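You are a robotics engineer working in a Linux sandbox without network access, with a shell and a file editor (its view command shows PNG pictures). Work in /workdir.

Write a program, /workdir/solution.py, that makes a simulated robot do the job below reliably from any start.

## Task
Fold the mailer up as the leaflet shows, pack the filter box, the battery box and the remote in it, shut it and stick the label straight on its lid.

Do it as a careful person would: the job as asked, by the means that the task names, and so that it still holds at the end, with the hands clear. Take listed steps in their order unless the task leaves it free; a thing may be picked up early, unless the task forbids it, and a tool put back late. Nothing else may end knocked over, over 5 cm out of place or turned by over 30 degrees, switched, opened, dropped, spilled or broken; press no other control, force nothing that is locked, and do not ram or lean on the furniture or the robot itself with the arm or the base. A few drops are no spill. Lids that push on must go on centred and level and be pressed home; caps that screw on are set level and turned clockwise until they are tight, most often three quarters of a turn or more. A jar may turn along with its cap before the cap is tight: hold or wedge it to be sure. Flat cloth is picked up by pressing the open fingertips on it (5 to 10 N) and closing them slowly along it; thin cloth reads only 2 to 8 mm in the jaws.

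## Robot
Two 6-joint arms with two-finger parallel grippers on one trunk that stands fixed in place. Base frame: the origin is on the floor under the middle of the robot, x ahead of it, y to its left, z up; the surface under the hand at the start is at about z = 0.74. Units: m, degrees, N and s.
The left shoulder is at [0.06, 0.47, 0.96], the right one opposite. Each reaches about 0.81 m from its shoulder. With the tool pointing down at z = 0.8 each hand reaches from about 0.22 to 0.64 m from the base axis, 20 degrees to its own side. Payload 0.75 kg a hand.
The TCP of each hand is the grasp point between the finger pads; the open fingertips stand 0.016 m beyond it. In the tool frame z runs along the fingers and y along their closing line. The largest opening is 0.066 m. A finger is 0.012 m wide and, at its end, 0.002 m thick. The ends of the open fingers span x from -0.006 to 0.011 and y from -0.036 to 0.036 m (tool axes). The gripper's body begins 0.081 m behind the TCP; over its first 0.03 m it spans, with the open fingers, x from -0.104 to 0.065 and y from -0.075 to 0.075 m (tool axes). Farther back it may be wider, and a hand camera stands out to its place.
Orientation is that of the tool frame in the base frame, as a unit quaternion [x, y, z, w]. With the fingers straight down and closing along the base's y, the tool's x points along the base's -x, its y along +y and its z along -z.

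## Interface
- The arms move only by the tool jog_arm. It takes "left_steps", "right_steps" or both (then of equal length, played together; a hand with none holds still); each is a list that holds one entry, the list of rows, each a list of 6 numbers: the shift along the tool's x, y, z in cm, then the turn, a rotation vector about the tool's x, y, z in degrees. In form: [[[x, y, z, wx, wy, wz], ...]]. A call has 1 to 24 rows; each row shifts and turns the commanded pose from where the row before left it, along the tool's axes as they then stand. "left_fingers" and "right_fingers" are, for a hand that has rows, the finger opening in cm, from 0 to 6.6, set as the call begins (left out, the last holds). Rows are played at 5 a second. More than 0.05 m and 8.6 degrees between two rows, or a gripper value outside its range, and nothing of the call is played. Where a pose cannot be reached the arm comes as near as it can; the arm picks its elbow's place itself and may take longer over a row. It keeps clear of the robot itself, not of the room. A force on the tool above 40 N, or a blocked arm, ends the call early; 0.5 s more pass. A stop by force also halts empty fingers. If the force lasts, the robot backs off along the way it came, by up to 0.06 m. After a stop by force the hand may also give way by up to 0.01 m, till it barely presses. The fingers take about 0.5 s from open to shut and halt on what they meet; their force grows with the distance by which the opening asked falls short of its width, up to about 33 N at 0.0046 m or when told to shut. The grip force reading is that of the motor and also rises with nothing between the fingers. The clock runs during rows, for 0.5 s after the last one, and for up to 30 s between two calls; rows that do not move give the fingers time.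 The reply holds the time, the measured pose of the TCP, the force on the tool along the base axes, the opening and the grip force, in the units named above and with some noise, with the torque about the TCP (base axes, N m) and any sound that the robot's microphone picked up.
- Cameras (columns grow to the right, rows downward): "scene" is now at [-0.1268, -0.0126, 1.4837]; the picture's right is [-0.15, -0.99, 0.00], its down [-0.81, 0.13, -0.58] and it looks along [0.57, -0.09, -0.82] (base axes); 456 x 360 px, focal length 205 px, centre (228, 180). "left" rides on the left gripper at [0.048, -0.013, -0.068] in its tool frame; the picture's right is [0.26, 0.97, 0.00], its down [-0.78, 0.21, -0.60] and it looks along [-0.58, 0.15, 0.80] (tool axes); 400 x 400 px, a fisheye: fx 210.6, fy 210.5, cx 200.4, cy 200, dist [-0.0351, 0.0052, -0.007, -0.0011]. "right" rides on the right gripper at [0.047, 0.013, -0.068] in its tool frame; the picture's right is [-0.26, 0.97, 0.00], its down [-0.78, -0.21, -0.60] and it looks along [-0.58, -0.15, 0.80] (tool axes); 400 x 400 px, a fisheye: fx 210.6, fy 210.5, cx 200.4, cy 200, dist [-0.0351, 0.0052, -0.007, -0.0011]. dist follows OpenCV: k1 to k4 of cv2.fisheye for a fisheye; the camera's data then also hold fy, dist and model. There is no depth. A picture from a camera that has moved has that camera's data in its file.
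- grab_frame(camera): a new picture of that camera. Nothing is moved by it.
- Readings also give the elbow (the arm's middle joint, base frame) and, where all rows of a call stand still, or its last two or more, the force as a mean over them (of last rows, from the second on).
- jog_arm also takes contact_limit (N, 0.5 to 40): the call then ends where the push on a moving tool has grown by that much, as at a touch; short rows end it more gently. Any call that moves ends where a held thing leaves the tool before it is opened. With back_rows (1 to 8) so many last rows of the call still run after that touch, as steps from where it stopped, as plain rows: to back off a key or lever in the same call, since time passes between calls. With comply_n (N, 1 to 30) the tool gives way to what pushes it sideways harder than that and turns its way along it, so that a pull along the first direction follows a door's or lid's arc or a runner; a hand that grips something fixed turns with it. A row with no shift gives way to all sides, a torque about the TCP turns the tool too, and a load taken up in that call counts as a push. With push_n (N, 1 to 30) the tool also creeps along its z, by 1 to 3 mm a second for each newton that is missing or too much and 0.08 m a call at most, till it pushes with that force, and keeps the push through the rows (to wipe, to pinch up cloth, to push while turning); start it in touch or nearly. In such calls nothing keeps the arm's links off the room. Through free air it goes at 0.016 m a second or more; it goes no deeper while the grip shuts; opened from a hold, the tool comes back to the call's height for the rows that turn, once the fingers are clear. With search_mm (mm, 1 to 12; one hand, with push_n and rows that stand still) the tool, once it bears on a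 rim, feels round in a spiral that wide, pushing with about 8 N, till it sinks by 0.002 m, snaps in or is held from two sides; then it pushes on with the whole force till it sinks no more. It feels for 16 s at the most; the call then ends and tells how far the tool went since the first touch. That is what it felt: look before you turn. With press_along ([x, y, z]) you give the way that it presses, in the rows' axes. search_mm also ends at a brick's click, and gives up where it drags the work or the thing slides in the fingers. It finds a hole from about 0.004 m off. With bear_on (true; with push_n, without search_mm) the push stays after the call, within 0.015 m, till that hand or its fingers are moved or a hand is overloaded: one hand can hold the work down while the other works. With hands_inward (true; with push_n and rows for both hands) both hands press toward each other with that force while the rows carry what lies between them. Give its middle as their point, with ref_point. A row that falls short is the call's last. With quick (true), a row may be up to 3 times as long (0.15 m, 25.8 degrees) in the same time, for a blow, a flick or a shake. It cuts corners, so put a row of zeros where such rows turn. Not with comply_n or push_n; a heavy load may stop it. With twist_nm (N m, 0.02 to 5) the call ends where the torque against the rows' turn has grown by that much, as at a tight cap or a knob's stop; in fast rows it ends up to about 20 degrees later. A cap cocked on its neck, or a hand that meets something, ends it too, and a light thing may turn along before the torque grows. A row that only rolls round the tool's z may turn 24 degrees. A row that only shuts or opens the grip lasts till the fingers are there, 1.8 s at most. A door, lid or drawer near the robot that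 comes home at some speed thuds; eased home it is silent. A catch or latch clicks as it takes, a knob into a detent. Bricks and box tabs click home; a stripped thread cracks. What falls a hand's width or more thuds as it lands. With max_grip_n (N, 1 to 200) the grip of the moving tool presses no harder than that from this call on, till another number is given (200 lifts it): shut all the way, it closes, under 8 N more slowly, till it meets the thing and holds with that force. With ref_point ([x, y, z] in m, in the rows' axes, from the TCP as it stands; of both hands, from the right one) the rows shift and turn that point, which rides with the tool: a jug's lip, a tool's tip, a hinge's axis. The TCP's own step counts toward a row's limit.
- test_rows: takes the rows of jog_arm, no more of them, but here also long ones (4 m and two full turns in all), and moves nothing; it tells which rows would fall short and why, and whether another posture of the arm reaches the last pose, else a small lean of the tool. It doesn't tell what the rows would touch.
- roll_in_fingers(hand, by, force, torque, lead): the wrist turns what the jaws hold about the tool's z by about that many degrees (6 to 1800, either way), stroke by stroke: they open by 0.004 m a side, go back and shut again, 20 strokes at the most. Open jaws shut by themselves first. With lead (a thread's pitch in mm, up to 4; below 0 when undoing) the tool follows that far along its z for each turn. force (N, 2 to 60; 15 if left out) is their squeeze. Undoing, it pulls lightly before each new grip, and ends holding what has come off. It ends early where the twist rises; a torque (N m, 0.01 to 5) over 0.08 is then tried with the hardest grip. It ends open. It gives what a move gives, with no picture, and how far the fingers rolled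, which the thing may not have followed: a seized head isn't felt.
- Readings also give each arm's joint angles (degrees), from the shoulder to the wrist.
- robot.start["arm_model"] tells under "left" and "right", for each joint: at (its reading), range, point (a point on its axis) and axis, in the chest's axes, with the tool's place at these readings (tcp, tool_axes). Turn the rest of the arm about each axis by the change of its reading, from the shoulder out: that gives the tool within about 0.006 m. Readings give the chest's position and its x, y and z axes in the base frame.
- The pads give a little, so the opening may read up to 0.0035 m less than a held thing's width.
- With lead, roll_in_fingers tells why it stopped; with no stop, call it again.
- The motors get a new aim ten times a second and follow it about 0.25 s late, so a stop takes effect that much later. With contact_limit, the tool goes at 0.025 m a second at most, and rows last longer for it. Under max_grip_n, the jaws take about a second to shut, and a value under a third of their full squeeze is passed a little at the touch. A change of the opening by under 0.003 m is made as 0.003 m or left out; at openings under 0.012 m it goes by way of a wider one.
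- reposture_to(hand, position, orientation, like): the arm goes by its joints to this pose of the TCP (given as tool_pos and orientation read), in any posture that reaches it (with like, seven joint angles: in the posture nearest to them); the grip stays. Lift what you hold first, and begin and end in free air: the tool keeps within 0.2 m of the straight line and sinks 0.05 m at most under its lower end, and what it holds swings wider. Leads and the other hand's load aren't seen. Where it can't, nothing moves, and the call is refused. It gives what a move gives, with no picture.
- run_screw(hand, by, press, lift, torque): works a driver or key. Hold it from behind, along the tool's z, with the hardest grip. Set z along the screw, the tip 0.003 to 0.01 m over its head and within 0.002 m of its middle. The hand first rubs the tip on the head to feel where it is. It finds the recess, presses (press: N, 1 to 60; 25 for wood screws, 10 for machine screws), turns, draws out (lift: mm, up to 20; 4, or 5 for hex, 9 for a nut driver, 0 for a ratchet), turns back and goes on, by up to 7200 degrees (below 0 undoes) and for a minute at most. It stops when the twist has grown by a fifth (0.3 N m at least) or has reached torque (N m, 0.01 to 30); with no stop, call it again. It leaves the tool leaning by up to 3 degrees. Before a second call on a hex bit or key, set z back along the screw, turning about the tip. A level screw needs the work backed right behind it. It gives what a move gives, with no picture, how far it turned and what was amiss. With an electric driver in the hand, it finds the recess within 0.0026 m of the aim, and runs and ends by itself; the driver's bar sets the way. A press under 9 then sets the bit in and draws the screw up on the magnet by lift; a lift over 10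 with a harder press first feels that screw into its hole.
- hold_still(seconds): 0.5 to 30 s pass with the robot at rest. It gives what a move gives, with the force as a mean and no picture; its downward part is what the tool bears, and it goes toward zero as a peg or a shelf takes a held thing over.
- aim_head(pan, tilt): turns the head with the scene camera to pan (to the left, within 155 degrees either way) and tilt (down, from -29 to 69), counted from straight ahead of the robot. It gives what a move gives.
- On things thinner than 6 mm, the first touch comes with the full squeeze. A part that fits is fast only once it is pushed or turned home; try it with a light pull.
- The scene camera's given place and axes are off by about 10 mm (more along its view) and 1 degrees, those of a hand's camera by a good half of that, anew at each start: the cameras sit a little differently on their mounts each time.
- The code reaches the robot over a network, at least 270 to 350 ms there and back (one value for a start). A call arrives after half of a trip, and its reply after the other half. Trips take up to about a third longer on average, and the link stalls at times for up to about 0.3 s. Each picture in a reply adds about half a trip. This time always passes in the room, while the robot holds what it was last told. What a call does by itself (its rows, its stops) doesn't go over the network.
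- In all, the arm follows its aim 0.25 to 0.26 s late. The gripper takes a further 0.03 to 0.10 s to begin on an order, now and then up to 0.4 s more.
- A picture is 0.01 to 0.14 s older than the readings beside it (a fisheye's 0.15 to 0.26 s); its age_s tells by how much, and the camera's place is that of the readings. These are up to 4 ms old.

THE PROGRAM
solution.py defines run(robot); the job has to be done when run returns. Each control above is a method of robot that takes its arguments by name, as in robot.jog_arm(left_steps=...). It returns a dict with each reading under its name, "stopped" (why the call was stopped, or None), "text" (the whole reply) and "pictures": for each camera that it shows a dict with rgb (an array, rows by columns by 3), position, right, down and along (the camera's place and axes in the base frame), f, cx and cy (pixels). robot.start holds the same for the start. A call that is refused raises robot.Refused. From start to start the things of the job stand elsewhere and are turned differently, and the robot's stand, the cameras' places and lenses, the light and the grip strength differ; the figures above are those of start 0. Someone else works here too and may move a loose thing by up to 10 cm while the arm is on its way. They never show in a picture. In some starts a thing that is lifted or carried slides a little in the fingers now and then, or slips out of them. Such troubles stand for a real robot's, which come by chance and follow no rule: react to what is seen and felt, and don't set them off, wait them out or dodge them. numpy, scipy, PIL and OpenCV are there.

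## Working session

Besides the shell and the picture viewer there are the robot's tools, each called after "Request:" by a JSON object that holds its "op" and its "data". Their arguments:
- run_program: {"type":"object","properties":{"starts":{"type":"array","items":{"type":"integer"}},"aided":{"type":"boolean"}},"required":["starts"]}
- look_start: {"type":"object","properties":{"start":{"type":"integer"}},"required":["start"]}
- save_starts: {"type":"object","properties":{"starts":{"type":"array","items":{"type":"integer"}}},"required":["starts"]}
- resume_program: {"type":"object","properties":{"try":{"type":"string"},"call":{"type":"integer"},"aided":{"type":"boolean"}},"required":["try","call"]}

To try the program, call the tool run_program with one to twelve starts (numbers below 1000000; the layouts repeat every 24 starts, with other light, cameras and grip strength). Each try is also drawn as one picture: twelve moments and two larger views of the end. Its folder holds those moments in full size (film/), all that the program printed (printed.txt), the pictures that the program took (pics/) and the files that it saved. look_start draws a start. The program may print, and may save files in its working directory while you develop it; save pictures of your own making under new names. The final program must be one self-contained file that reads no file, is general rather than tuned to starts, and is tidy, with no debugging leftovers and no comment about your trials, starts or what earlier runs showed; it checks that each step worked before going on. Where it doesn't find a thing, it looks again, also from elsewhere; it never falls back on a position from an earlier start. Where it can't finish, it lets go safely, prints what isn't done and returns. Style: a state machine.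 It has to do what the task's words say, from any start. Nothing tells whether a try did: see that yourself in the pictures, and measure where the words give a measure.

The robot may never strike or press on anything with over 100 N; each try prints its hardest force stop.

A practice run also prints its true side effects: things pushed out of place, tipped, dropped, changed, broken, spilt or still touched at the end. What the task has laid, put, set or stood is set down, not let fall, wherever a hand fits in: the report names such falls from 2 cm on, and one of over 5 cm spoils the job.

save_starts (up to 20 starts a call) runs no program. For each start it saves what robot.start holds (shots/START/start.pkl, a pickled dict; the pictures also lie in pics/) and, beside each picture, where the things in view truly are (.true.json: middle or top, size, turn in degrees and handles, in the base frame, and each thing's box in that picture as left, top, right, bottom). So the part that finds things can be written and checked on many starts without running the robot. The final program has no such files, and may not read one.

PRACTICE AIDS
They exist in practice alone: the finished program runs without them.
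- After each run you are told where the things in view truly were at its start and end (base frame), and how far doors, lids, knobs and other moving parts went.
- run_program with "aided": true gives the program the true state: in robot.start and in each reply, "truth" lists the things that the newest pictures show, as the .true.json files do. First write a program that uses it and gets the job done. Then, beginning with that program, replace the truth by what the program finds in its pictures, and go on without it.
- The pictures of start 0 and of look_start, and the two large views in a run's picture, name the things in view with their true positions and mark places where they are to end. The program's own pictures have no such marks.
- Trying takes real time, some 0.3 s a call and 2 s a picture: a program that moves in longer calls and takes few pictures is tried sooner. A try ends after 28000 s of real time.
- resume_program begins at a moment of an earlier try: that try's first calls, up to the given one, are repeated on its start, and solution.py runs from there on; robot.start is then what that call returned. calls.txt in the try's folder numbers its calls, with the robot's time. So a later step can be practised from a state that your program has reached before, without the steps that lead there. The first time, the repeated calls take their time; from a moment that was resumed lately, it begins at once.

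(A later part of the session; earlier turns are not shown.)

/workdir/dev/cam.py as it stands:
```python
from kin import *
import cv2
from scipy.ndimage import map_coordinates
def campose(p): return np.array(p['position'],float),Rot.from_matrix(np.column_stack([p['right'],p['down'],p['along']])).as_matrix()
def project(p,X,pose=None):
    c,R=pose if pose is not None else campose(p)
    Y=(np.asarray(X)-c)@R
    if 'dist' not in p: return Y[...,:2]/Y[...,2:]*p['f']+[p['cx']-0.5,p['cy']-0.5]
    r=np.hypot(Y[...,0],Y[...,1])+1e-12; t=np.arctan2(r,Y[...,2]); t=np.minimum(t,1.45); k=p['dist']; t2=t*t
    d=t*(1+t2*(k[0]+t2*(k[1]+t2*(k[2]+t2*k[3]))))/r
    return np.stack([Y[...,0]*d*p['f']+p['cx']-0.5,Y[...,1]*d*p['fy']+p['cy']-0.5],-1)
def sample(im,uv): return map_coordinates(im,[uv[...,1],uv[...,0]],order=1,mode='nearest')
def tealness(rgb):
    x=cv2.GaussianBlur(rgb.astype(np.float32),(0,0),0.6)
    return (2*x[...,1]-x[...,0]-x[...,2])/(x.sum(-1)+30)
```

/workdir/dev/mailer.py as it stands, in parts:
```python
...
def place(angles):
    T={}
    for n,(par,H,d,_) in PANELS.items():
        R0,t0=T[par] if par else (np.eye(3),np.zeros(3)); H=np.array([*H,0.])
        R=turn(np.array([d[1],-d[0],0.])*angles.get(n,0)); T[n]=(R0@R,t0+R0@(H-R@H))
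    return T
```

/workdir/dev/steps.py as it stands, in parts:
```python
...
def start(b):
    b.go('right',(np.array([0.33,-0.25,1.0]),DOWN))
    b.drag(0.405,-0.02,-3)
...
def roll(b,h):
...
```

View /workdir/viz/a.png

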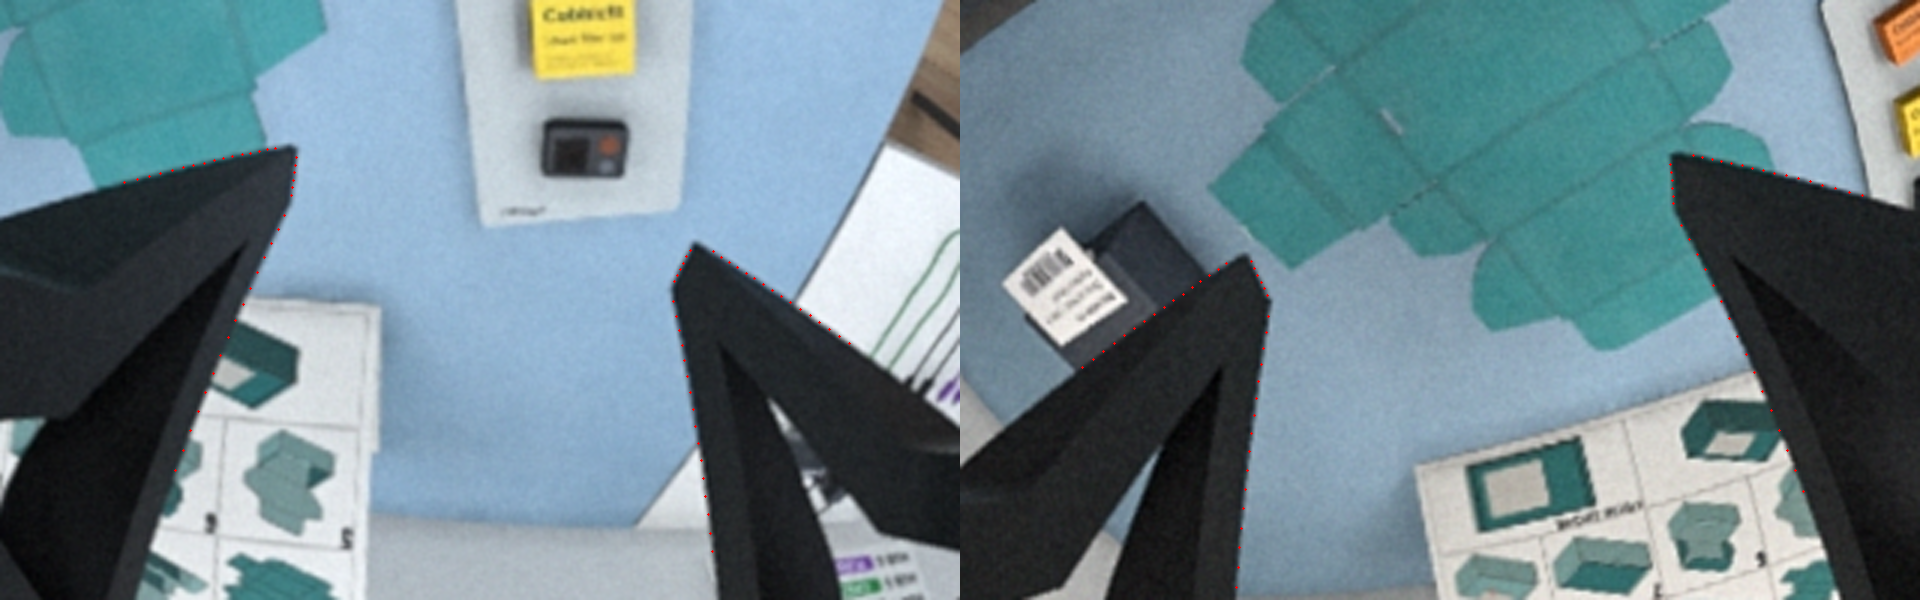

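```bash
cd /workdir/dev && python armfit.py | grep -v '^   [123]' | cut -c1-170; python - <<E
import pickle
S=pickle.load(open('/workdir/shots/2/start.pkl','rb'))
for c in ('left','scene'): print({k:v for k,v in S['pictures'][c].items() if k!='rgb'})
print({k:v for k,v in S.items() if k not in('pictures','arm_model','text')})
import numpy as np
for s in range(0,24,4):
    S=pickle.load(open(f'/workdir/shots/{s}/start.pkl','rb')); print(S['chest position'],S['chest axes'][0],S['pictures']['scene']['f'],S['head pan, tilt'],S['left_tool_pos'],S['right_tool_pos'],S['arm_model']['left']['joints'][1]['point'] if 'joints' in S['arm_model']['left'] else '')
E
```

```text
5 left 25 raw [  1.42  10.92  -0.71   6.18   0.69 -10.23] [3.71 4.61 2.32 2.56 1.18 1.48]
   0 [0.26 0.29 0.36 0.29 0.29 0.29] [-0.33  0.15 -0.1   0.95 -2.87  1.45] [ 2.8  -3.73  2.41  0.78  0.5  -0.51] [-0. -0.  0.  0. -0.  0.] 
5 right 26 raw [  3.5    9.49   9.05   9.99   7.39 -12.81] [6.57 3.41 5.04 1.5  1.88 2.67]
   0 [0.21 0.42 0.34 0.52 0.33 0.36] [ 1.39  0.28 -0.1  -4.76  0.69 -0.12] [ 3.24  0.16 -1.91 -0.06  0.31 -0.59] [ 0.  0. -0. -0.  0. -0.] 
11 left 26 raw [ 1.33  3.46 -5.75  4.73  4.17 -7.84] [4.44 4.33 3.15 2.49 0.76 1.31]
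   0 [0.42 0.32 0.42 0.46 0.39 0.32] [ 0.16 -0.14 -0.   -0.31 -2.85  0.58] [ 7.77  1.15 -4.16  0.08 -0.05 -1.57] [ 0. -0.  0. -0.  0. -0.] 
11 right 23 raw [ -5.12 -13.95   5.97  -7.48  -3.22   2.83] [6.53 5.1  4.74 1.3  2.19 1.99]
   0 [0.6  0.47 0.69 0.93 0.54 0.27] [-0.86 -0.35  0.01  3.05 -0.04 -0.52] [-10.46   1.34  14.11   0.27   0.23  -0.87] [-0.  0.  0.  0.  0. -0.] 
2 left 24 raw [ 1.7   1.02  2.69 -5.28 12.81  8.57] [3.91 3.67 3.64 2.41 1.53 2.26]
   0 [0.31 0.3  0.53 0.38 0.42 0.31] [ 1.27  0.34 -0.31 -3.87 -2.06  0.25] [ 2.4  -2.91 -3.6  -0.52  0.32  0.96] [-0.  0. -0.  0.  0.  0.] 
2 right 25 raw [ 1.63 -1.1   6.15  0.91  3.53  0.07] [2.85 1.88 2.62 1.7  0.79 1.09]
   0 [0.36 0.28 0.3  0.41 0.42 0.3 ] [ 0.67  0.07  0.06 -1.4  -1.29 -0.9 ] [ 1.85 -1.6   2.14 -0.32  0.22  1.81] [ 0.  0.  0. -0. -0. -0.] 
{'position': array([0.3701, 0.2587, 1.1058]), 'right': array([-0.2534,  0.9673,  0.0062]), 'down': array([0.7809, 0.2008, 0.5916]), 'along': array([ 0.571 ,  0.1548, -0.8062]), 'f': 210.6, 'cx': 200.4, 'cy': 200.0, 'fy': 210.5, 'dist': array([-0.0351,  0.0052, -0.007 , -0.0011]), 'model': 'fisheye', 'age_s': 0.223}
{'position': array([-1.3820e-01, -1.3000e-03,  1.4718e+00]), 'right': array([-0.0192, -0.9998,  0.    ]), 'down': array([-0.8969,  0.0172, -0.4419]), 'along': array([ 0.4419, -0.0085, -0.897 ]), 'f': 194.6, 'cx': 228.0, 'cy': 180.0, 'age_s': 0.053}
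{'stopped': None, 'clock': 0.0, 'left_tool_pos': [0.417, 0.2715, 1.0376], 'left_orientation': [0.001, 1.0, 0.003, -0.004], 'left_wrist_force': [0.3, 0.2, -0.8], 'left_wrist_torque': [0.0, -0.01, -0.03], 'left_finger_gap': 0.0661, 'left_finger_force': 0.0, 'left_joint angles': [29.1, 10.0, 0.0, 81.5, 0.0, 89.1, 28.9], 'left_elbow': [0.1573, 0.4159, 1.2449], 'right_tool_pos': [0.2901, -0.0119, 1.0669], 'right_orientation': [-0.001, 1.0, -0.007, -0.003], 'right_wrist_force': [-1.2, -1.0, -0.8], 'right_wrist_torque': [0.07, 0.0, 0.02], 'right_finger_gap': 0.0661, 'right_finger_force': 0.1, 'right_joint angles': [63.3, 40.4, 0.0, 26.7, 0.0, 113.8, 63.2], 'right_elbow': [0.168, -0.256, 1.1501], 'chest position': [-0.0001, 0.0001, 0.96], 'chest axes': [[1.0, 0.0, 0.0], [0.0, 1.0, 0.0], [0.0, 0.0, 1.0]], 'head pan, tilt': [-1.1, 63.8]}
[-0.0, 0.0, 0.9601] [1.0, 0.0, 0.0] 204.7 [-8.9, 54.7] [0.349, 0.2309, 1.0746] [0.2879, -0.0317, 1.0451] 
[-0.0001, 0.0001, 0.9599] [1.0, 0.0004, 0.0] 188.1 [1.5, 50.6] [0.4688, 0.3623, 0.9801] [0.3523, -0.0347, 0.9914] 
[-0.0002, -0.0, 0.9601] [1.0, 0.0, 0.0] 187.8 [-15.3, 58.7] [0.3966, 0.1316, 0.9742] [0.365, -0.203, 0.9878] 
[0.0, 0.0002, 0.9599] [1.0, 0.0, 0.0] 229.4 [-7.0, 53.5] [0.3605, 0.2121, 1.011] [0.3413, -0.0935, 1.0122] 
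[-0.0001, 0.0001, 0.9599] [1.0, 0.0, 0.0] 221.6 [-3.4, 56.4] [0.3652, 0.3457, 1.0032] [0.2882, -0.0324, 1.0541] 
[0.0, -0.0001, 0.96] [1.0, 0.0, 0.0] 196.2 [-11.4, 57.3] [0.3228, 0.1457, 1.0506] [0.28, -0.0751, 1.037] 
```

```bash
cd /workdir
python - <<E
import pickle,glob,cv2,numpy as np
ims=[]
for r,k in(('043',4),('045',4),('046',4)):
    L=pickle.load(open(glob.glob(f'runs/{r}_*/log.pkl')[0],'rb')); H=[p for p in L if p['cam']!='scene']
    for i in np.linspace(0,len(H)-1,k).astype(int): ims.append(H[i]['rgb'][::-1,::-1,::-1])
cv2.imwrite('viz/a.png',cv2.resize(np.vstack([np.hstack(ims[i:i+4]) for i in(0,4,8)]),None,fx=1.2,fy=1.2))
E
```

```text
(no output)
```

View /workdir/viz/a.png

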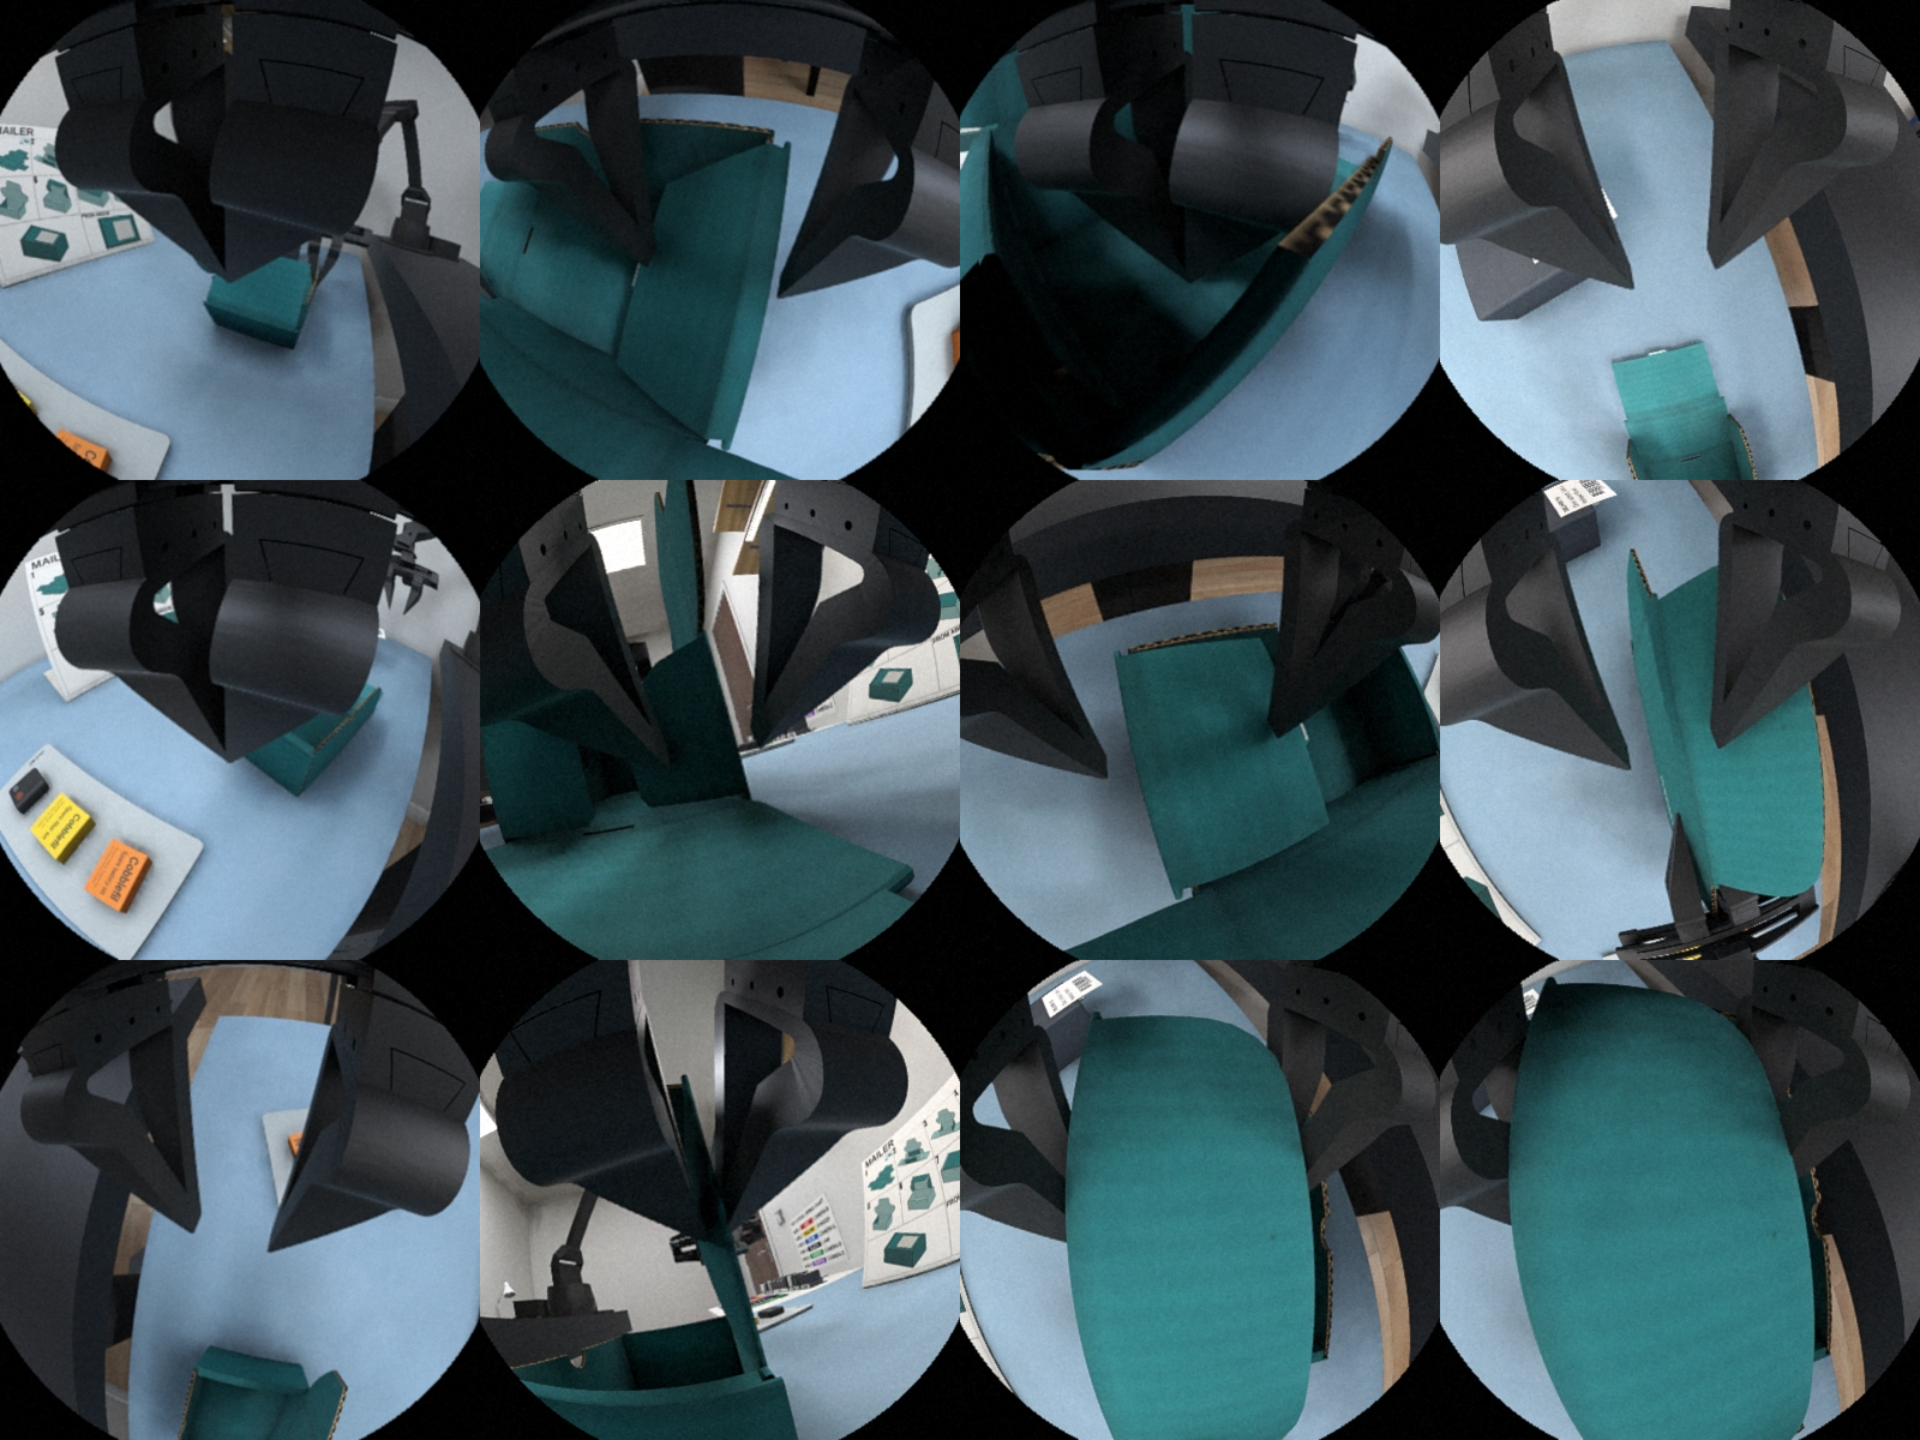

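```bash
mkdir -p /workdir/src && cd /workdir/src
cat > 1_geometry.py <<'E'
"""Fold a mailer box, pack three things in it, shut it and stick a label on its lid.

Lengths are in mm, angles in degrees and forces in N. A pose is a 4 x 4 matrix, and the pose
of a hand is that of the point midway between its fingertips.
"""
import itertools
import math
import re
from collections import Counter, namedtuple
from functools import lru_cache

import cv2
import numpy as np
from numpy.linalg import inv, norm
from scipy.spatial import ConvexHull
from scipy.spatial.transform import Rotation

# ---------------------------------------------------------------------------------------------
# Geometry
# ---------------------------------------------------------------------------------------------

LEFT, RIGHT = HANDS = ("left", "right")
SIDE = {LEFT: 1, RIGHT: -1}
OTHER = {LEFT: RIGHT, RIGHT: LEFT}
TABLE_Z = 740.0


def cos(angle):
    return math.cos(math.radians(angle))


def sin(angle):
    return math.sin(math.radians(angle))


def at(x=0.0, y=0.0, z=0.0):
    return np.array([[1, 0, 0, x], [0, 1, 0, y], [0, 0, 1, z], [0, 0, 0, 1.0]])


def rx(angle):
    c, s = cos(angle), sin(angle)
    return np.array([[1, 0, 0, 0], [0, c, -s, 0], [0, s, c, 0], [0, 0, 0, 1]])


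def ry(angle):
    c, s = cos(angle), sin(angle)
    return np.array([[c, 0, s, 0], [0, 1, 0, 0], [-s, 0, c, 0], [0, 0, 0, 1]])


def rz(angle):
    c, s = cos(angle), sin(angle)
    return np.array([[c, -s, 0, 0], [s, c, 0, 0], [0, 0, 1, 0], [0, 0, 0, 1]])


def motion(six):
    """The pose given by a shift and a rotation vector."""
    pose = at(*six[:3])
    pose[:3, :3] = cv2.Rodrigues(np.radians(np.asarray(six[3:], float)))[0]
    return pose


def difference(start, end):
    """The shift and rotation vector that lead from one pose to another, in the first's axes."""
    step = inv(start) @ end
    return np.r_[step[:3, 3], np.degrees(Rotation.from_matrix(step[:3, :3]).as_rotvec())]


def about(point, turn):
    return at(*point) @ turn @ inv(at(*point))


def apply(pose, points):
    return np.asarray(points) @ pose[:3, :3].T + pose[:3, 3]


def moved_to(pose, point):
    """The pose with its orientation kept and its origin at the point."""
    return at(*(point - pose[:3, 3])) @ pose


def heading(pose):
    return math.degrees(math.atan2(pose[1, 0], pose[0, 0]))


def unit(vectors):
    return vectors / (norm(vectors, axis=-1, keepdims=True) + 1e-12)


def dot(a, b):
    return (a * b).sum(-1)


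def grid(*axes):
    return np.array(list(itertools.product(*axes)), float)


def tool(azimuth, tilt, roll=0):
    """A hand that points toward an azimuth, tilted from straight down.

    With no roll the fingers close along a level line and the camera is underneath.
    """
    return rz(azimuth) @ ry(180 - tilt) @ rz(roll)


class Trouble(Exception):
    """A step did not go as it should."""


def require(condition, complaint):
    if not condition:
        raise Trouble(complaint)


E
cat > 2_arms.py <<'E'
# ---------------------------------------------------------------------------------------------
# Arms
# ---------------------------------------------------------------------------------------------

UPPER_ARM, FOREARM = 305.8, 300.0
TCP_TO_TIP = at(3, 0, 16)
WRIST_TO_TIP = ry(90) @ at(z=199.8) @ TCP_TO_TIP
JOINT_MIN = np.array([-170, -100, 38, -168, -100, -168])
JOINT_MAX = np.array([170, 67, 170, 168, 120, 168])
FRICTION = np.array([0.16, 0.4, 0.28, 0.14, 0.2, 0.18])      # degrees that a joint trails its aim
FRICTION_PER_NM = np.array([0, 0.1, 0.05, 0, 0, 0])
SAG_PER_NM = np.array([0.3, 0.17, 0.1, 0.5, 0.3, 0.5])
OPEN = 66

Waypoint = namedtuple("Waypoint", "pose force joints", defaults=(np.zeros(3), None))


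def pressing(pose, down, ahead=0.0):
    """A waypoint at which the fingertips push with the given force."""
    return Waypoint(pose, np.array([ahead, 0.0, -down]))


def shoulder(hand):
    return np.array([60.0, 470.0 * SIDE[hand], 960.0])


def chain(hand, q):
    """The hand's pose, the joints' axes and a point on each axis."""
    s = -SIDE[hand]
    upper = at(*shoulder(hand)) @ rz(s * q[0]) @ ry(q[1] - 78.77)
    fore = upper @ at(UPPER_ARM) @ ry(q[2] - 11.23)
    wrist = fore @ at(FOREARM) @ rx(s * q[3]) @ ry(q[4])
    axes = np.array([(0, 0, s), upper[:3, 1], upper[:3, 1], s * fore[:3, 0], wrist[:3, 1],
                     s * wrist[:3, 0]])
    points = np.array([link[:3, 3] for link in (upper, upper, fore, wrist, wrist, wrist)])
    return wrist @ rx(s * q[5]) @ WRIST_TO_TIP, axes, points


def postures(hand, pose):
    """The joint angles that reach a pose, with the wrist bent down and with it bent up."""
    s = -SIDE[hand]
    wrist = pose @ inv(WRIST_TO_TIP)
    line = wrist[:3, 3] - shoulder(hand)
    reach = min(norm(line), UPPER_ARM + FOREARM - 1)
    azimuth = math.degrees(math.atan2(line[1], line[0]))
    rise = math.asin(line[2] / norm(line))
    excess = UPPER_ARM ** 2 - FOREARM ** 2
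    upper = math.degrees(rise + math.acos((reach ** 2 + excess) / (2 * UPPER_ARM * reach)))
    fore = math.degrees(rise - math.acos((reach ** 2 - excess) / (2 * FOREARM * reach)))
    m = inv(rz(azimuth) @ ry(-fore)) @ wrist
    return [np.r_[s * azimuth, 78.77 - upper, 11.23 + upper - fore,
                  np.degrees([s * math.atan2(bend * m[1, 0], -bend * m[2, 0]),
                              bend * math.acos(np.clip(m[0, 0], -1, 1)),
                              s * math.atan2(bend * m[0, 1], bend * m[0, 2])])]
            for bend in (1, -1)]


def follow(hand, start, goal):
    """Joint angles near `start` that reach the goal; at a joint's limit its turn gives way."""
    q = np.array(start, float)
    limited = np.zeros(6, bool)
    for _ in range(12):
        pose, axes, points = chain(hand, q)
        limited |= (q < JOINT_MIN) | (q > JOINT_MAX)
        limit = np.where(q - JOINT_MIN < JOINT_MAX - q, JOINT_MIN, JOINT_MAX)
        slopes = np.vstack([0.3 * np.cross(axes, pose[:3, 3] - points).T, axes.T,
                            0.08 * np.eye(6), np.diag(100.0 * limited)])
        errors = np.r_[0.3 * np.degrees(goal[:3, 3] - pose[:3, 3]),
                       pose[:3, :3] @ difference(pose, goal)[3:],
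                       0.08 * (start - q), 100.0 * limited * (limit - q)]
        step = np.linalg.lstsq(slopes, errors, rcond=None)[0]
        q += step * min(1, 15 / (abs(step).max() + 1e-9))
        if abs(step).max() < 0.003:
            break
    return q


def torques(hand, q, force=(0, 0, 0)):
    """The joint torques (N m) of the arm's weight, and those that a push of the tips takes."""
    pose, axes, points = chain(hand, q)
    root, elbow, wrist = points[1:4]
    masses = ((1, 0.8, root + 0.68 * (elbow - root)), (2, 0.32, elbow + 0.35 * (wrist - elbow)),
              (3, 0.41, elbow + 0.84 * (wrist - elbow)), (4, 0.11, wrist + 47 * pose[:3, 2]),
              (5, 0.65, wrist + 100 * pose[:3, 2] - 10 * pose[:3, 0]))
    moments = sum(mass * (centre - points) * (np.arange(6) <= link)[:, None]
                  for link, mass, centre in masses)
    return (dot(axes, np.cross(moments, (0, 0, -9.81))) / 1000,
            dot(axes, np.cross(pose[:3, 3] - points, force)) / 1000)


@lru_cache(maxsize=None)
def hand_parts(gap):
    """Convex hulls round the fingers, their rail, the camera, the bracket and the wrist."""
    fingers = [np.vstack([grid((-width, width), (s * gap / 2, s * (gap / 2 + thickness)), (z,))
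                          for width, thickness, z in ((6, 2, 0), (26, 27, -62), (20, 27, -96))])
               for s in (1, -1)]
    body = [grid((-27, 21), (-77, 77), (-96, -126)), grid((21, 62), (-22, 22), (-88, -121)),
            grid((-118, -27), (-24, 24), (-106, -166)), grid((-33, 27), (-30, 30), (-126, -231))]
    return [ConvexHull(corners) for corners in fingers + body]


def rows_between(start, end, step):
    """How many rows it takes to go smoothly from one waypoint to the next."""
    change = difference(start.pose, end.pose)
    return 1 + int(max(norm(change[:3]) / step, norm(change[3:]) / 5,
                       norm(end.force - start.force) / 3))


class Arms:
    """Moves the fingertips along paths, making up for the joints' offsets, sag and friction."""

    def __init__(self, robot):
        self.robot = robot
        self.reading = robot.start
        self.clicks = 0
        self.offset = {hand: np.zeros(6) for hand in HANDS}
        self.drift = {hand: np.zeros(6) for hand in HANDS}
        self.effort = {hand: np.zeros(6) for hand in HANDS}
        self.commanded = {}
        self.aim = {}
        for hand in HANDS:
            self.settle(hand)

    def call(self, name, **arguments):
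        try:
            reply = getattr(self.robot, name)(**arguments)
        except self.robot.Refused as refusal:
            raise Trouble(f"{name} was refused: {refusal}") from refusal
        self.clicks += bool(re.search("heard.*click", reply.get("text", "")))
        if "left_tool_pos" in reply:
            self.reading = reply
        return reply

    def joints(self, hand):
        """The joint angles as read, sharpened by the finer reading of the tool's position."""
        q = np.delete(self.reading[hand + "_joint angles"], 2)
        pose, axes, points = chain(hand, q)
        tcp = (pose @ inv(TCP_TO_TIP))[:3, 3]
        slopes = np.radians(np.cross(axes, tcp - points).T)
        return q + np.linalg.pinv(slopes) @ (1000 * np.array(self.reading[hand + "_tool_pos"]) - tcp)

    def pose(self, hand):
        return chain(hand, self.joints(hand) + self.offset[hand])[0]

    def gap(self, hand):
        return 1000 * self.reading[hand + "_finger_gap"]

    def reposture(self, hand, q):
        tcp = chain(hand, q)[0] @ inv(TCP_TO_TIP)
        self.call("reposture_to", hand=hand, position=(tcp[:3, 3] / 1000).tolist(),
                  orientation=Rotation.from_matrix(tcp[:3, :3]).as_quat().tolist(),
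                  like=np.insert(q, 2, 0).tolist())
        self.commanded[hand] = tcp

    def settle(self, hand):
        """Command the hand to stay where it is, which makes its commanded pose known."""
        q = self.joints(hand)
        self.aim[hand] = Waypoint(self.pose(hand))
        try:
            self.reposture(hand, q - SAG_PER_NM * torques(hand, q)[0])
        except Trouble:
            self.commanded[hand] = chain(hand, q)[0] @ inv(TCP_TO_TIP)

    def joint_commands(self, hand, path):
        """What the soft joints have to be told so that the hand follows the waypoints."""
        commands = []
        previous = self.joints(hand)
        for waypoint in path:
            q = waypoint.joints
            if q is None:
                q = follow(hand, previous + self.offset[hand], waypoint.pose)
            q = q - self.offset[hand]
            weight, effort = torques(hand, q, waypoint.force)
            travel = q - previous + 0.05 * (effort - self.effort[hand])
            self.effort[hand] = effort
            self.drift[hand] = np.clip(self.drift[hand] + travel / 0.03, -1, 1)
            load = weight - effort
            lead = self.drift[hand] * (FRICTION + FRICTION_PER_NM * abs(load)) - SAG_PER_NM * load
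            if not commands:
                commands.append(previous + lead)
            commands.append(q + lead)
            previous = q
        return commands

    def tcp_commands(self, paths):
        """The TCP's commanded poses, one a row, with rows added wherever a joint turns fast."""
        commands = {hand: self.joint_commands(hand, path) for hand, path in paths.items()}
        counts = 1 + np.max([[max(abs(b - a).max() / 10,
                                  norm(difference(chain(hand, a)[0], chain(hand, b)[0])[3:]) / 6)
                              for a, b in zip(qs, qs[1:])]
                             for hand, qs in commands.items()], axis=0).astype(int)
        poses = {}
        for hand, qs in commands.items():
            legs = [np.linspace(a, b, n + 1)[1:] for a, b, n in zip(qs, qs[1:], counts)]
            poses[hand] = [chain(hand, q)[0] @ inv(TCP_TO_TIP) for q in np.vstack([qs[0], *legs])]
        return poses

    def play(self, paths, gap=None, **options):
        """Play equally long lists of waypoints, one list for each hand that moves."""
        remaining = self.tcp_commands(paths)
        while any(remaining.values()):
            arguments = dict(options)
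            for hand, poses in remaining.items():
                stretch = [self.commanded[hand]] + poses[:24]
                rows = np.array([difference(a, b) for a, b in zip(stretch, stretch[1:])])
                arguments[hand + "_steps"] = [(rows / (10, 10, 10, 1, 1, 1)).tolist()]
                if gap is not None:
                    arguments[hand + "_fingers"] = min(float(gap), OPEN) / 10
            reply = self.call("jog_arm", **arguments)
            self.commanded.update({hand: poses[:24][-1] for hand, poses in remaining.items()})
            played = 24
            if reply["stopped"] or "out of reach" in reply["text"]:
                for hand in paths:
                    self.settle(hand)
                slipped = re.search(r"stopped in row (\d+).*left the tool", reply["text"])
                require(slipped, f"an arm was stopped: {reply['stopped'] or 'out of reach'}")
                played = max(int(slipped.group(1)) - 2, 1)
            remaining = {hand: poses[played:] for hand, poses in remaining.items()}
        self.aim.update({hand: path[-1]._replace(joints=None) for hand, path in paths.items()})

    def move_together(self, routes, step=20, **options):
        """Go straight from pose to pose, `step` mm a row; the hands reach each pose together."""
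        paths = {hand: [] for hand in routes}
        starts = [self.aim[hand] for hand in routes]
        for goals in zip(*routes.values()):
            ends = [goal if isinstance(goal, Waypoint) else Waypoint(goal) for goal in goals]
            count = max(rows_between(start, end, step) for start, end in zip(starts, ends))
            for hand, start, end in zip(routes, starts, ends):
                change = difference(start.pose, end.pose)
                paths[hand] += [Waypoint(start.pose @ motion(share * change),
                                         start.force + share * (end.force - start.force))
                                for share in np.linspace(0, 1, count + 1)[1:]]
            starts = ends
        self.play(paths, **options)

    def move(self, hand, *route, **options):
        self.move_together({hand: route}, **options)

    def fingers(self, hand, gap, force=200):
        """Set the fingers' gap with the hand at rest, and return the gap that they reach."""
        rows = 3 if force == 200 else 7
        self.play({hand: [self.aim[hand]] * rows}, gap=gap, max_grip_n=force)
        return self.gap(hand)

    def swing(self, hand, goal, wrist_up=None, **options):
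        """Go straight to a pose through free air, turning the wrist joint by joint."""
        down, up = postures(hand, goal)
        if wrist_up is None:
            wrist_up = abs(down[3]) > 125 or abs(down[5]) > 170
        first, last = self.joints(hand) + self.offset[hand], up if wrist_up else down
        if first[4] * last[4] < 0:
            self.reposture(hand, last - self.offset[hand])
            self.play({hand: [Waypoint(goal)]}, **options)
            return
        start = self.aim[hand]
        count = max(int(abs(last - first).max() / 6) + 1, rows_between(start, Waypoint(goal), 25))
        path = []
        for q, tip in zip(np.linspace(first, last, count + 1)[1:],
                          np.linspace(start.pose[:3, 3], goal[:3, 3], count + 1)[1:]):
            for _ in range(4):
                pose, axes, points = chain(hand, q)
                slopes = np.cross(axes, pose[:3, 3] - points)[:3].T
                q[:3] += np.degrees(np.linalg.solve(slopes, tip - pose[:3, 3]))
                q[2] = max(q[2], 30)
            path.append(Waypoint(chain(hand, q)[0], joints=q))
        self.play({hand: path}, **options)

    def wait(self, seconds):
        self.call("hold_still", seconds=seconds)


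E
cat > 3_mailer.py <<'E'
# ---------------------------------------------------------------------------------------------
# The mailer
# ---------------------------------------------------------------------------------------------
# The mailer's frame lies in the middle of its base, half way through the card, with x toward
# the lid and y to the left. A panel's angle is 0 when it lies flat and grows as it folds in.

HALF_CARD = 1.5
BASE_Z = TABLE_Z + HALF_CARD
WALL_X, WALL_Y = 51.5, 88.2

Panel = namedtuple("Panel", "parent hinge outward outline")


def cut_panels():
    """The panels of the flat blank, parents first, each with its outline anticlockwise."""
    def across(parent, x, direction, half):
        outline = [(u, -v) for u, v in half] + half[::-1]
        return Panel(parent, np.array([x, 0, 0]), np.array([direction, 0, 0]), np.array(outline))

    panels = {
        "base": across(None, 0, 1, [(-WALL_X, WALL_Y), (WALL_X, WALL_Y)]),
        "front": across("base", -WALL_X, -1, [(-114, 85), (-WALL_X, 85)]),
        "back": across("base", WALL_X, 1, [(WALL_X, 85), (114.3, 85)]),
        "lid": across("back", 114.3, 1, [(114.3, 77.3), (213.8, 77.3)]),
        "tuck": across("lid", 213.8, 1,
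                       [(213.8, 71.7), (251.5, 71.7), (263.8, 66.2), (270.2, 53.7)]),
    }
    ear = [(55, 85), (57, 132), (96.4, 132), (110.7, 107), (112, 85)]
    wing = [(117, 77.3), (119.8, 90.8), (127.3, 103.2), (142.1, 117.9), (159.8, 130.2),
            (188.6, 130.2), (207, 77.3)]
    for side, s in SIDE.items():
        for name, parent, corners in (
                ("front ear", "front", [(-x, y) for x, y in ear[::-1]]),
                ("back ear", "back", ear),
                ("outer", "base", [(-52.7, WALL_Y), (-52.7, 151.3), (52.7, 151.3), (52.7, WALL_Y)]),
                ("top", f"{side} outer", [(-48.8, 151.3), (-48.8, 158.1), (48.8, 158.1), (48.8, 151.3)]),
                ("inner", f"{side} top", [(-48.5, 158.1), (-45.5, 219), (45.5, 219), (48.5, 158.1)]),
                ("wing", "lid", wing)):
            outline = (np.array(corners) * (1, s))[::-s]
            panels[f"{side} {name}"] = Panel(parent, np.array([0, outline[0, 1], 0]),
                                             np.array([0, s, 0]), outline)
    return panels


PANELS = cut_panels()
HINGES = list(PANELS)[1:]


def sides_of(outline):
    """The start, end and outward normal of each side of an anticlockwise outline."""
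    ends = np.roll(outline, -1, axis=0)
    return outline, ends, unit(ends - outline)[:, ::-1] * (1, -1)


def depth_inside(outline, points):
    """How far inside a convex outline the points lie."""
    starts, _, normals = sides_of(outline)
    return (dot(starts, normals) - points[:, :2] @ normals.T).min(axis=1)


def along_outline(outline, spacing):
    """Points along a level outline, and the outward normal at each."""
    points, normals = [], []
    for start, end, normal in zip(*sides_of(outline)):
        count = max(int(norm(end - start) / spacing), 1)
        points += [(*(start + (end - start) * (i + 0.5) / count), 0) for i in range(count)]
        normals += [(*normal, 0)] * count
    return np.array(points), np.array(normals)


class Rim:
    """Points along the edges of all panels of the flat blank."""

    def __init__(self):
        points, normals = zip(*(along_outline(panel.outline, 5) for panel in PANELS.values()))
        self.panel = np.repeat(np.arange(len(PANELS)), [len(part) for part in points])
        self.points, self.outward = np.vstack(points), np.vstack(normals)
        beyond = self.points + 0.5 * self.outward
        self.creased = np.any([depth_inside(p.outline, beyond) > 0 for p in PANELS.values()], axis=0)
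        self.fluted = ~self.creased & (abs(self.outward[:, 0]) > 0.5)

    def placed(self, frames, vectors, shifted=False):
        """Vectors or points of the flat blank, each taken along with its panel."""
        frames = np.array(list(frames.values()))[self.panel]
        return np.einsum("nij,nj->ni", frames[:, :3, :3], vectors) + shifted * frames[:, :3, 3]


RIM = Rim()


def fold(pose, angles):
    """For each panel, the transform that takes it from the flat blank to its place."""
    frames = {"base": pose}
    for name in HINGES:
        panel, angle = PANELS[name], angles.get(name, 0)
        turn = ry(-angle * panel.outward[0]) if panel.outward[0] else rx(angle * panel.outward[1])
        turn[:3, 3] = panel.hinge - turn[:3, :3] @ panel.hinge
        frames[name] = frames[panel.parent] @ turn
    return frames


def distance_to_card(frames, origin, rays):
    """How far each ray goes until it meets a panel; infinite if it meets none."""
    nearest = np.full(len(rays), np.inf)
    for name, frame in frames.items():
        start, ways = (origin - frame[:3, 3]) @ frame[:3, :3], rays @ frame[:3, :3]
        distance = -start[2] / (ways[:, 2] + 1e-12)
        inside = depth_inside(PANELS[name].outline, start + distance[:, None] * ways) >= 0
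        nearest = np.where(inside & (distance > 0), np.minimum(nearest, distance), nearest)
    return nearest


E
cat ../dev/room.py; cat ../dev/show.py
```

```text
from mailer import *
import json,cv2
def px(P): P=np.asarray(P); return np.int32(np.c_[(0.55-P[:,1])*280,(0.72-P[:,0])*280])
def rect(c,sx,sy,a): return np.array(c[:2])+np.array([[1,1],[1,-1],[-1,-1],[-1,1]])*[sx/2,sy/2]@rz(a)[:2,:2].T
def dense(P): return np.vstack([np.linspace(a,b,60) for a,b in zip(P,np.roll(P,1,0))])
ims=[]
for st in range(24):
    T={}
    for c in ['scene','left','right']:
        for t in json.load(open(f'/workdir/shots/{st}/pics/000_{c}.true.json'))['things']: T[t['name']]=t
    im=np.full((170,320,3),255,np.uint8); m=T['mailer']; l=T['label']; b=T.get('order board') or T['filter box']
    cv2.line(im,*map(tuple,px([[.185,1],[.185,-1]]).tolist()),(0,0,0))
    B=rect(b['centre'],.14,.26,b['yaw']); F=rect(np.array(l['centre'])+rz(l['yaw']+90)@[.048,0,0],.11,.1,l['yaw']); L=rect(l['centre'],.09,.07,l['yaw'])
    if 'label feeder' in T: print(T['label feeder'])
    cv2.fillPoly(im,[px(B)],(170,170,170)); cv2.fillPoly(im,[px(F)],(60,60,60)); cv2.polylines(im,[px(L)],True,(255,0,0))
    for n in ('filter box','battery box','remote'):
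        if n in T: cv2.fillPoly(im,[px(rect(T[n]['centre'],*T[n]['size'][:2],T[n]['yaw']))],(0,140,255))
    for n,p in PANELS.items():
        P=np.array(p[3])/1000; cv2.fillPoly(im,[px(P@rz(m['yaw']+90)[:2,:2].T+m['centre'][:2])],(170,170,40))
    b=dense(B); f=np.vstack([dense(F),dense(L)]); o=[]
    for x in (.34,.375,.41):
        o+=[int(1000*(f[abs(f[:,0]-x)<.05,1].max(initial=-.6)+.222)),int(1000*(b[abs(b[:,0]-x)<.05,1].min(initial=.6)-.222))]
    print(st,m['centre'][:2],m['yaw']+90,o)
    cv2.putText(im,str(st),(3,14),0,.5,(0,0,255)); im[-1]=im[:,-1]=0; ims.append(im)
cv2.imwrite('/workdir/viz/a.png',np.vstack([np.hstack(ims[i:i+4]) for i in range(0,24,4)]))
import sys,pickle,glob,numpy as np,cv2
# usage: show.py run idx,idx,... cols scale
run=sys.argv[1]
d=sorted(glob.glob('/workdir/runs/*'))[-1] if run=='-' else glob.glob(f'/workdir/runs/{int(run):03d}_*')[0]
L=pickle.load(open(d+'/log.pkl','rb'))
idx=range(len(L)) if sys.argv[2]=='all' else eval('['+sys.argv[2]+']')
cols=int(sys.argv[3]); sc=float(sys.argv[4]); S=int(400*sc)
ims=[]
for i in idx:
    p=L[i]; im=p['rgb'][...,::-1]
    if p['cam']!='scene': im=im[::-1,::-1]
    else: im=im[80:280,128:328]
    im=cv2.resize(np.ascontiguousarray(im),(S,S),interpolation=cv2.INTER_CUBIC)
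    im=(255*(im/255.)**0.75).astype(np.uint8)
    cv2.putText(im,f"{i} {p['cam'][0]} {p['tag']}",(5,18),0,0.55,(0,0,255),2); ims.append(im)
while len(ims)%cols: ims.append(ims[0]*0)
cv2.imwrite('/workdir/viz/a.png',np.vstack([np.hstack(ims[i:i+cols]) for i in range(0,len(ims),cols)]))
```

```bash
cd /workdir/dev && python - <<E
from cam import *
import pickle,json
rows={}
for s in range(24):
    S=pickle.load(open(f'/workdir/shots/{s}/start.pkl','rb'))
    for c in('scene','left','right'):
        p=S['pictures'][c]; x=cv2.GaussianBlur(p['rgb'].astype(np.float32),(0,0),.7).reshape(-1,3); R,G,B=x.T
        t=(G-R)/(G+R+20); b=(B-R)/(B+R+20)
        m=(t>.25)&(G>60)&(B<1.15*G); k=(t<.22)&(b>.1)&(B>1.08*G)&(G>80)
        for n,mm in(('card',m),('table',k)):
            if mm.sum()>1000: rows.setdefault((n,c=='scene'),[]).append([np.median(v[mm]) for v in(G,t,(B-G)/(B+G+20))]+[np.std(t[mm])])
        for th in json.load(open(f'/workdir/shots/{s}/pics/000_{c}.true.json'))['things']:
            if th['name'] in('filter box','battery box','remote','label','order board') and c!='scene':
                l,tp,r,bt=th['box']; w=(r-l)//4;h=(bt-tp)//4; R,G,B=np.median(p['rgb'][tp+h:bt-h+1,l+w:r-w+1].reshape(-1,3),0)
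                rows.setdefault((th['name'],0),[]).append([G,(G-R)/(G+R+20),(B-G)/(B+G+20)])
np.set_printoptions(precision=2)
for k,v in rows.items(): print(k,len(v),*np.percentile(v,[0,50,100] if k[0] in('card','table') else [8,50,92],axis=0).T)
E
python room.py | tail -24 | awk '{printf "%s | ",$0; if(NR%2==0) print ""}'
```

```text
0 [0.353, 0.044] 31.0 [-84, 36, -63, 37, -63, 38] | 1 [0.331, -0.032] 25.0 [-103, 14, -84, -14, -76, -14] | 
2 [0.347, 0.01] 21.0 [-43, 16, -34, 16, -25, 21] | 3 [0.324, -0.023] 33.0 [-144, 7, -144, 2, -145, -2] | 
4 [0.355, -0.018] 27.0 [-92, 21, -95, -8, -100, -16] | 5 [0.349, -0.001] 0.0 [-76, -1, -76, -1, -76, -1] | 
6 [0.328, -0.081] 18.0 [-211, -53, -207, -65, -207, -76] | 7 [0.32, -0.005] 28.0 [-114, 11, -114, 16, -114, 22] | 
8 [0.35, -0.162] 26.0 [-189, -106, -186, -116, -186, -125] | 9 [0.297, -0.018] -35.0 [-78, -25, -73, -27, -73, -29] | 
10 [0.349, -0.006] -10.0 [-52, 54, -52, 42, -52, 30] | 11 [0.331, -0.056] 1.0 [-65, -9, -65, -19, -65, -28] | 
12 [0.272, -0.048] -7.0 [-24, 18, -20, 4, -20, -8] | 13 [0.351, -0.056] 37.0 [-186, -63, -186, -62, -188, -57] | 
14 [0.35, -0.061] 19.0 [-56, 11, -56, 2, -63, -6] | 15 [0.343, 0.038] -32.0 [-84, 37, -82, 44, -82, 50] | 
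16 [0.329, 0.024] -3.0 [-100, 45, -94, 36, -94, 26] | 17 [0.328, -0.048] 18.0 [-156, -55, -156, -59, -156, -64] | 
18 [0.354, -0.057] 16.0 [-121, -7, -119, -37, -119, -64] | 19 [0.39, -0.066] -35.0 [-85, 5, -79, 8, -79, 21] | 
20 [0.324, -0.07] -5.0 [-155, -27, -155, -19, -156, -11] | 21 [0.301, -0.033] -35.0 [-125, 0, -129, -22, -141, -42] | 
22 [0.361, -0.007] 3.0 [-87, 30, -88, 30, -90, 30] | 23 [0.343, -0.048] -22.0 [-78, -12, -52, -12, -35, -9] | Traceback (most recent call last):
  File "<stdin>", line 14, in <module>
KeyError: 'box'
```

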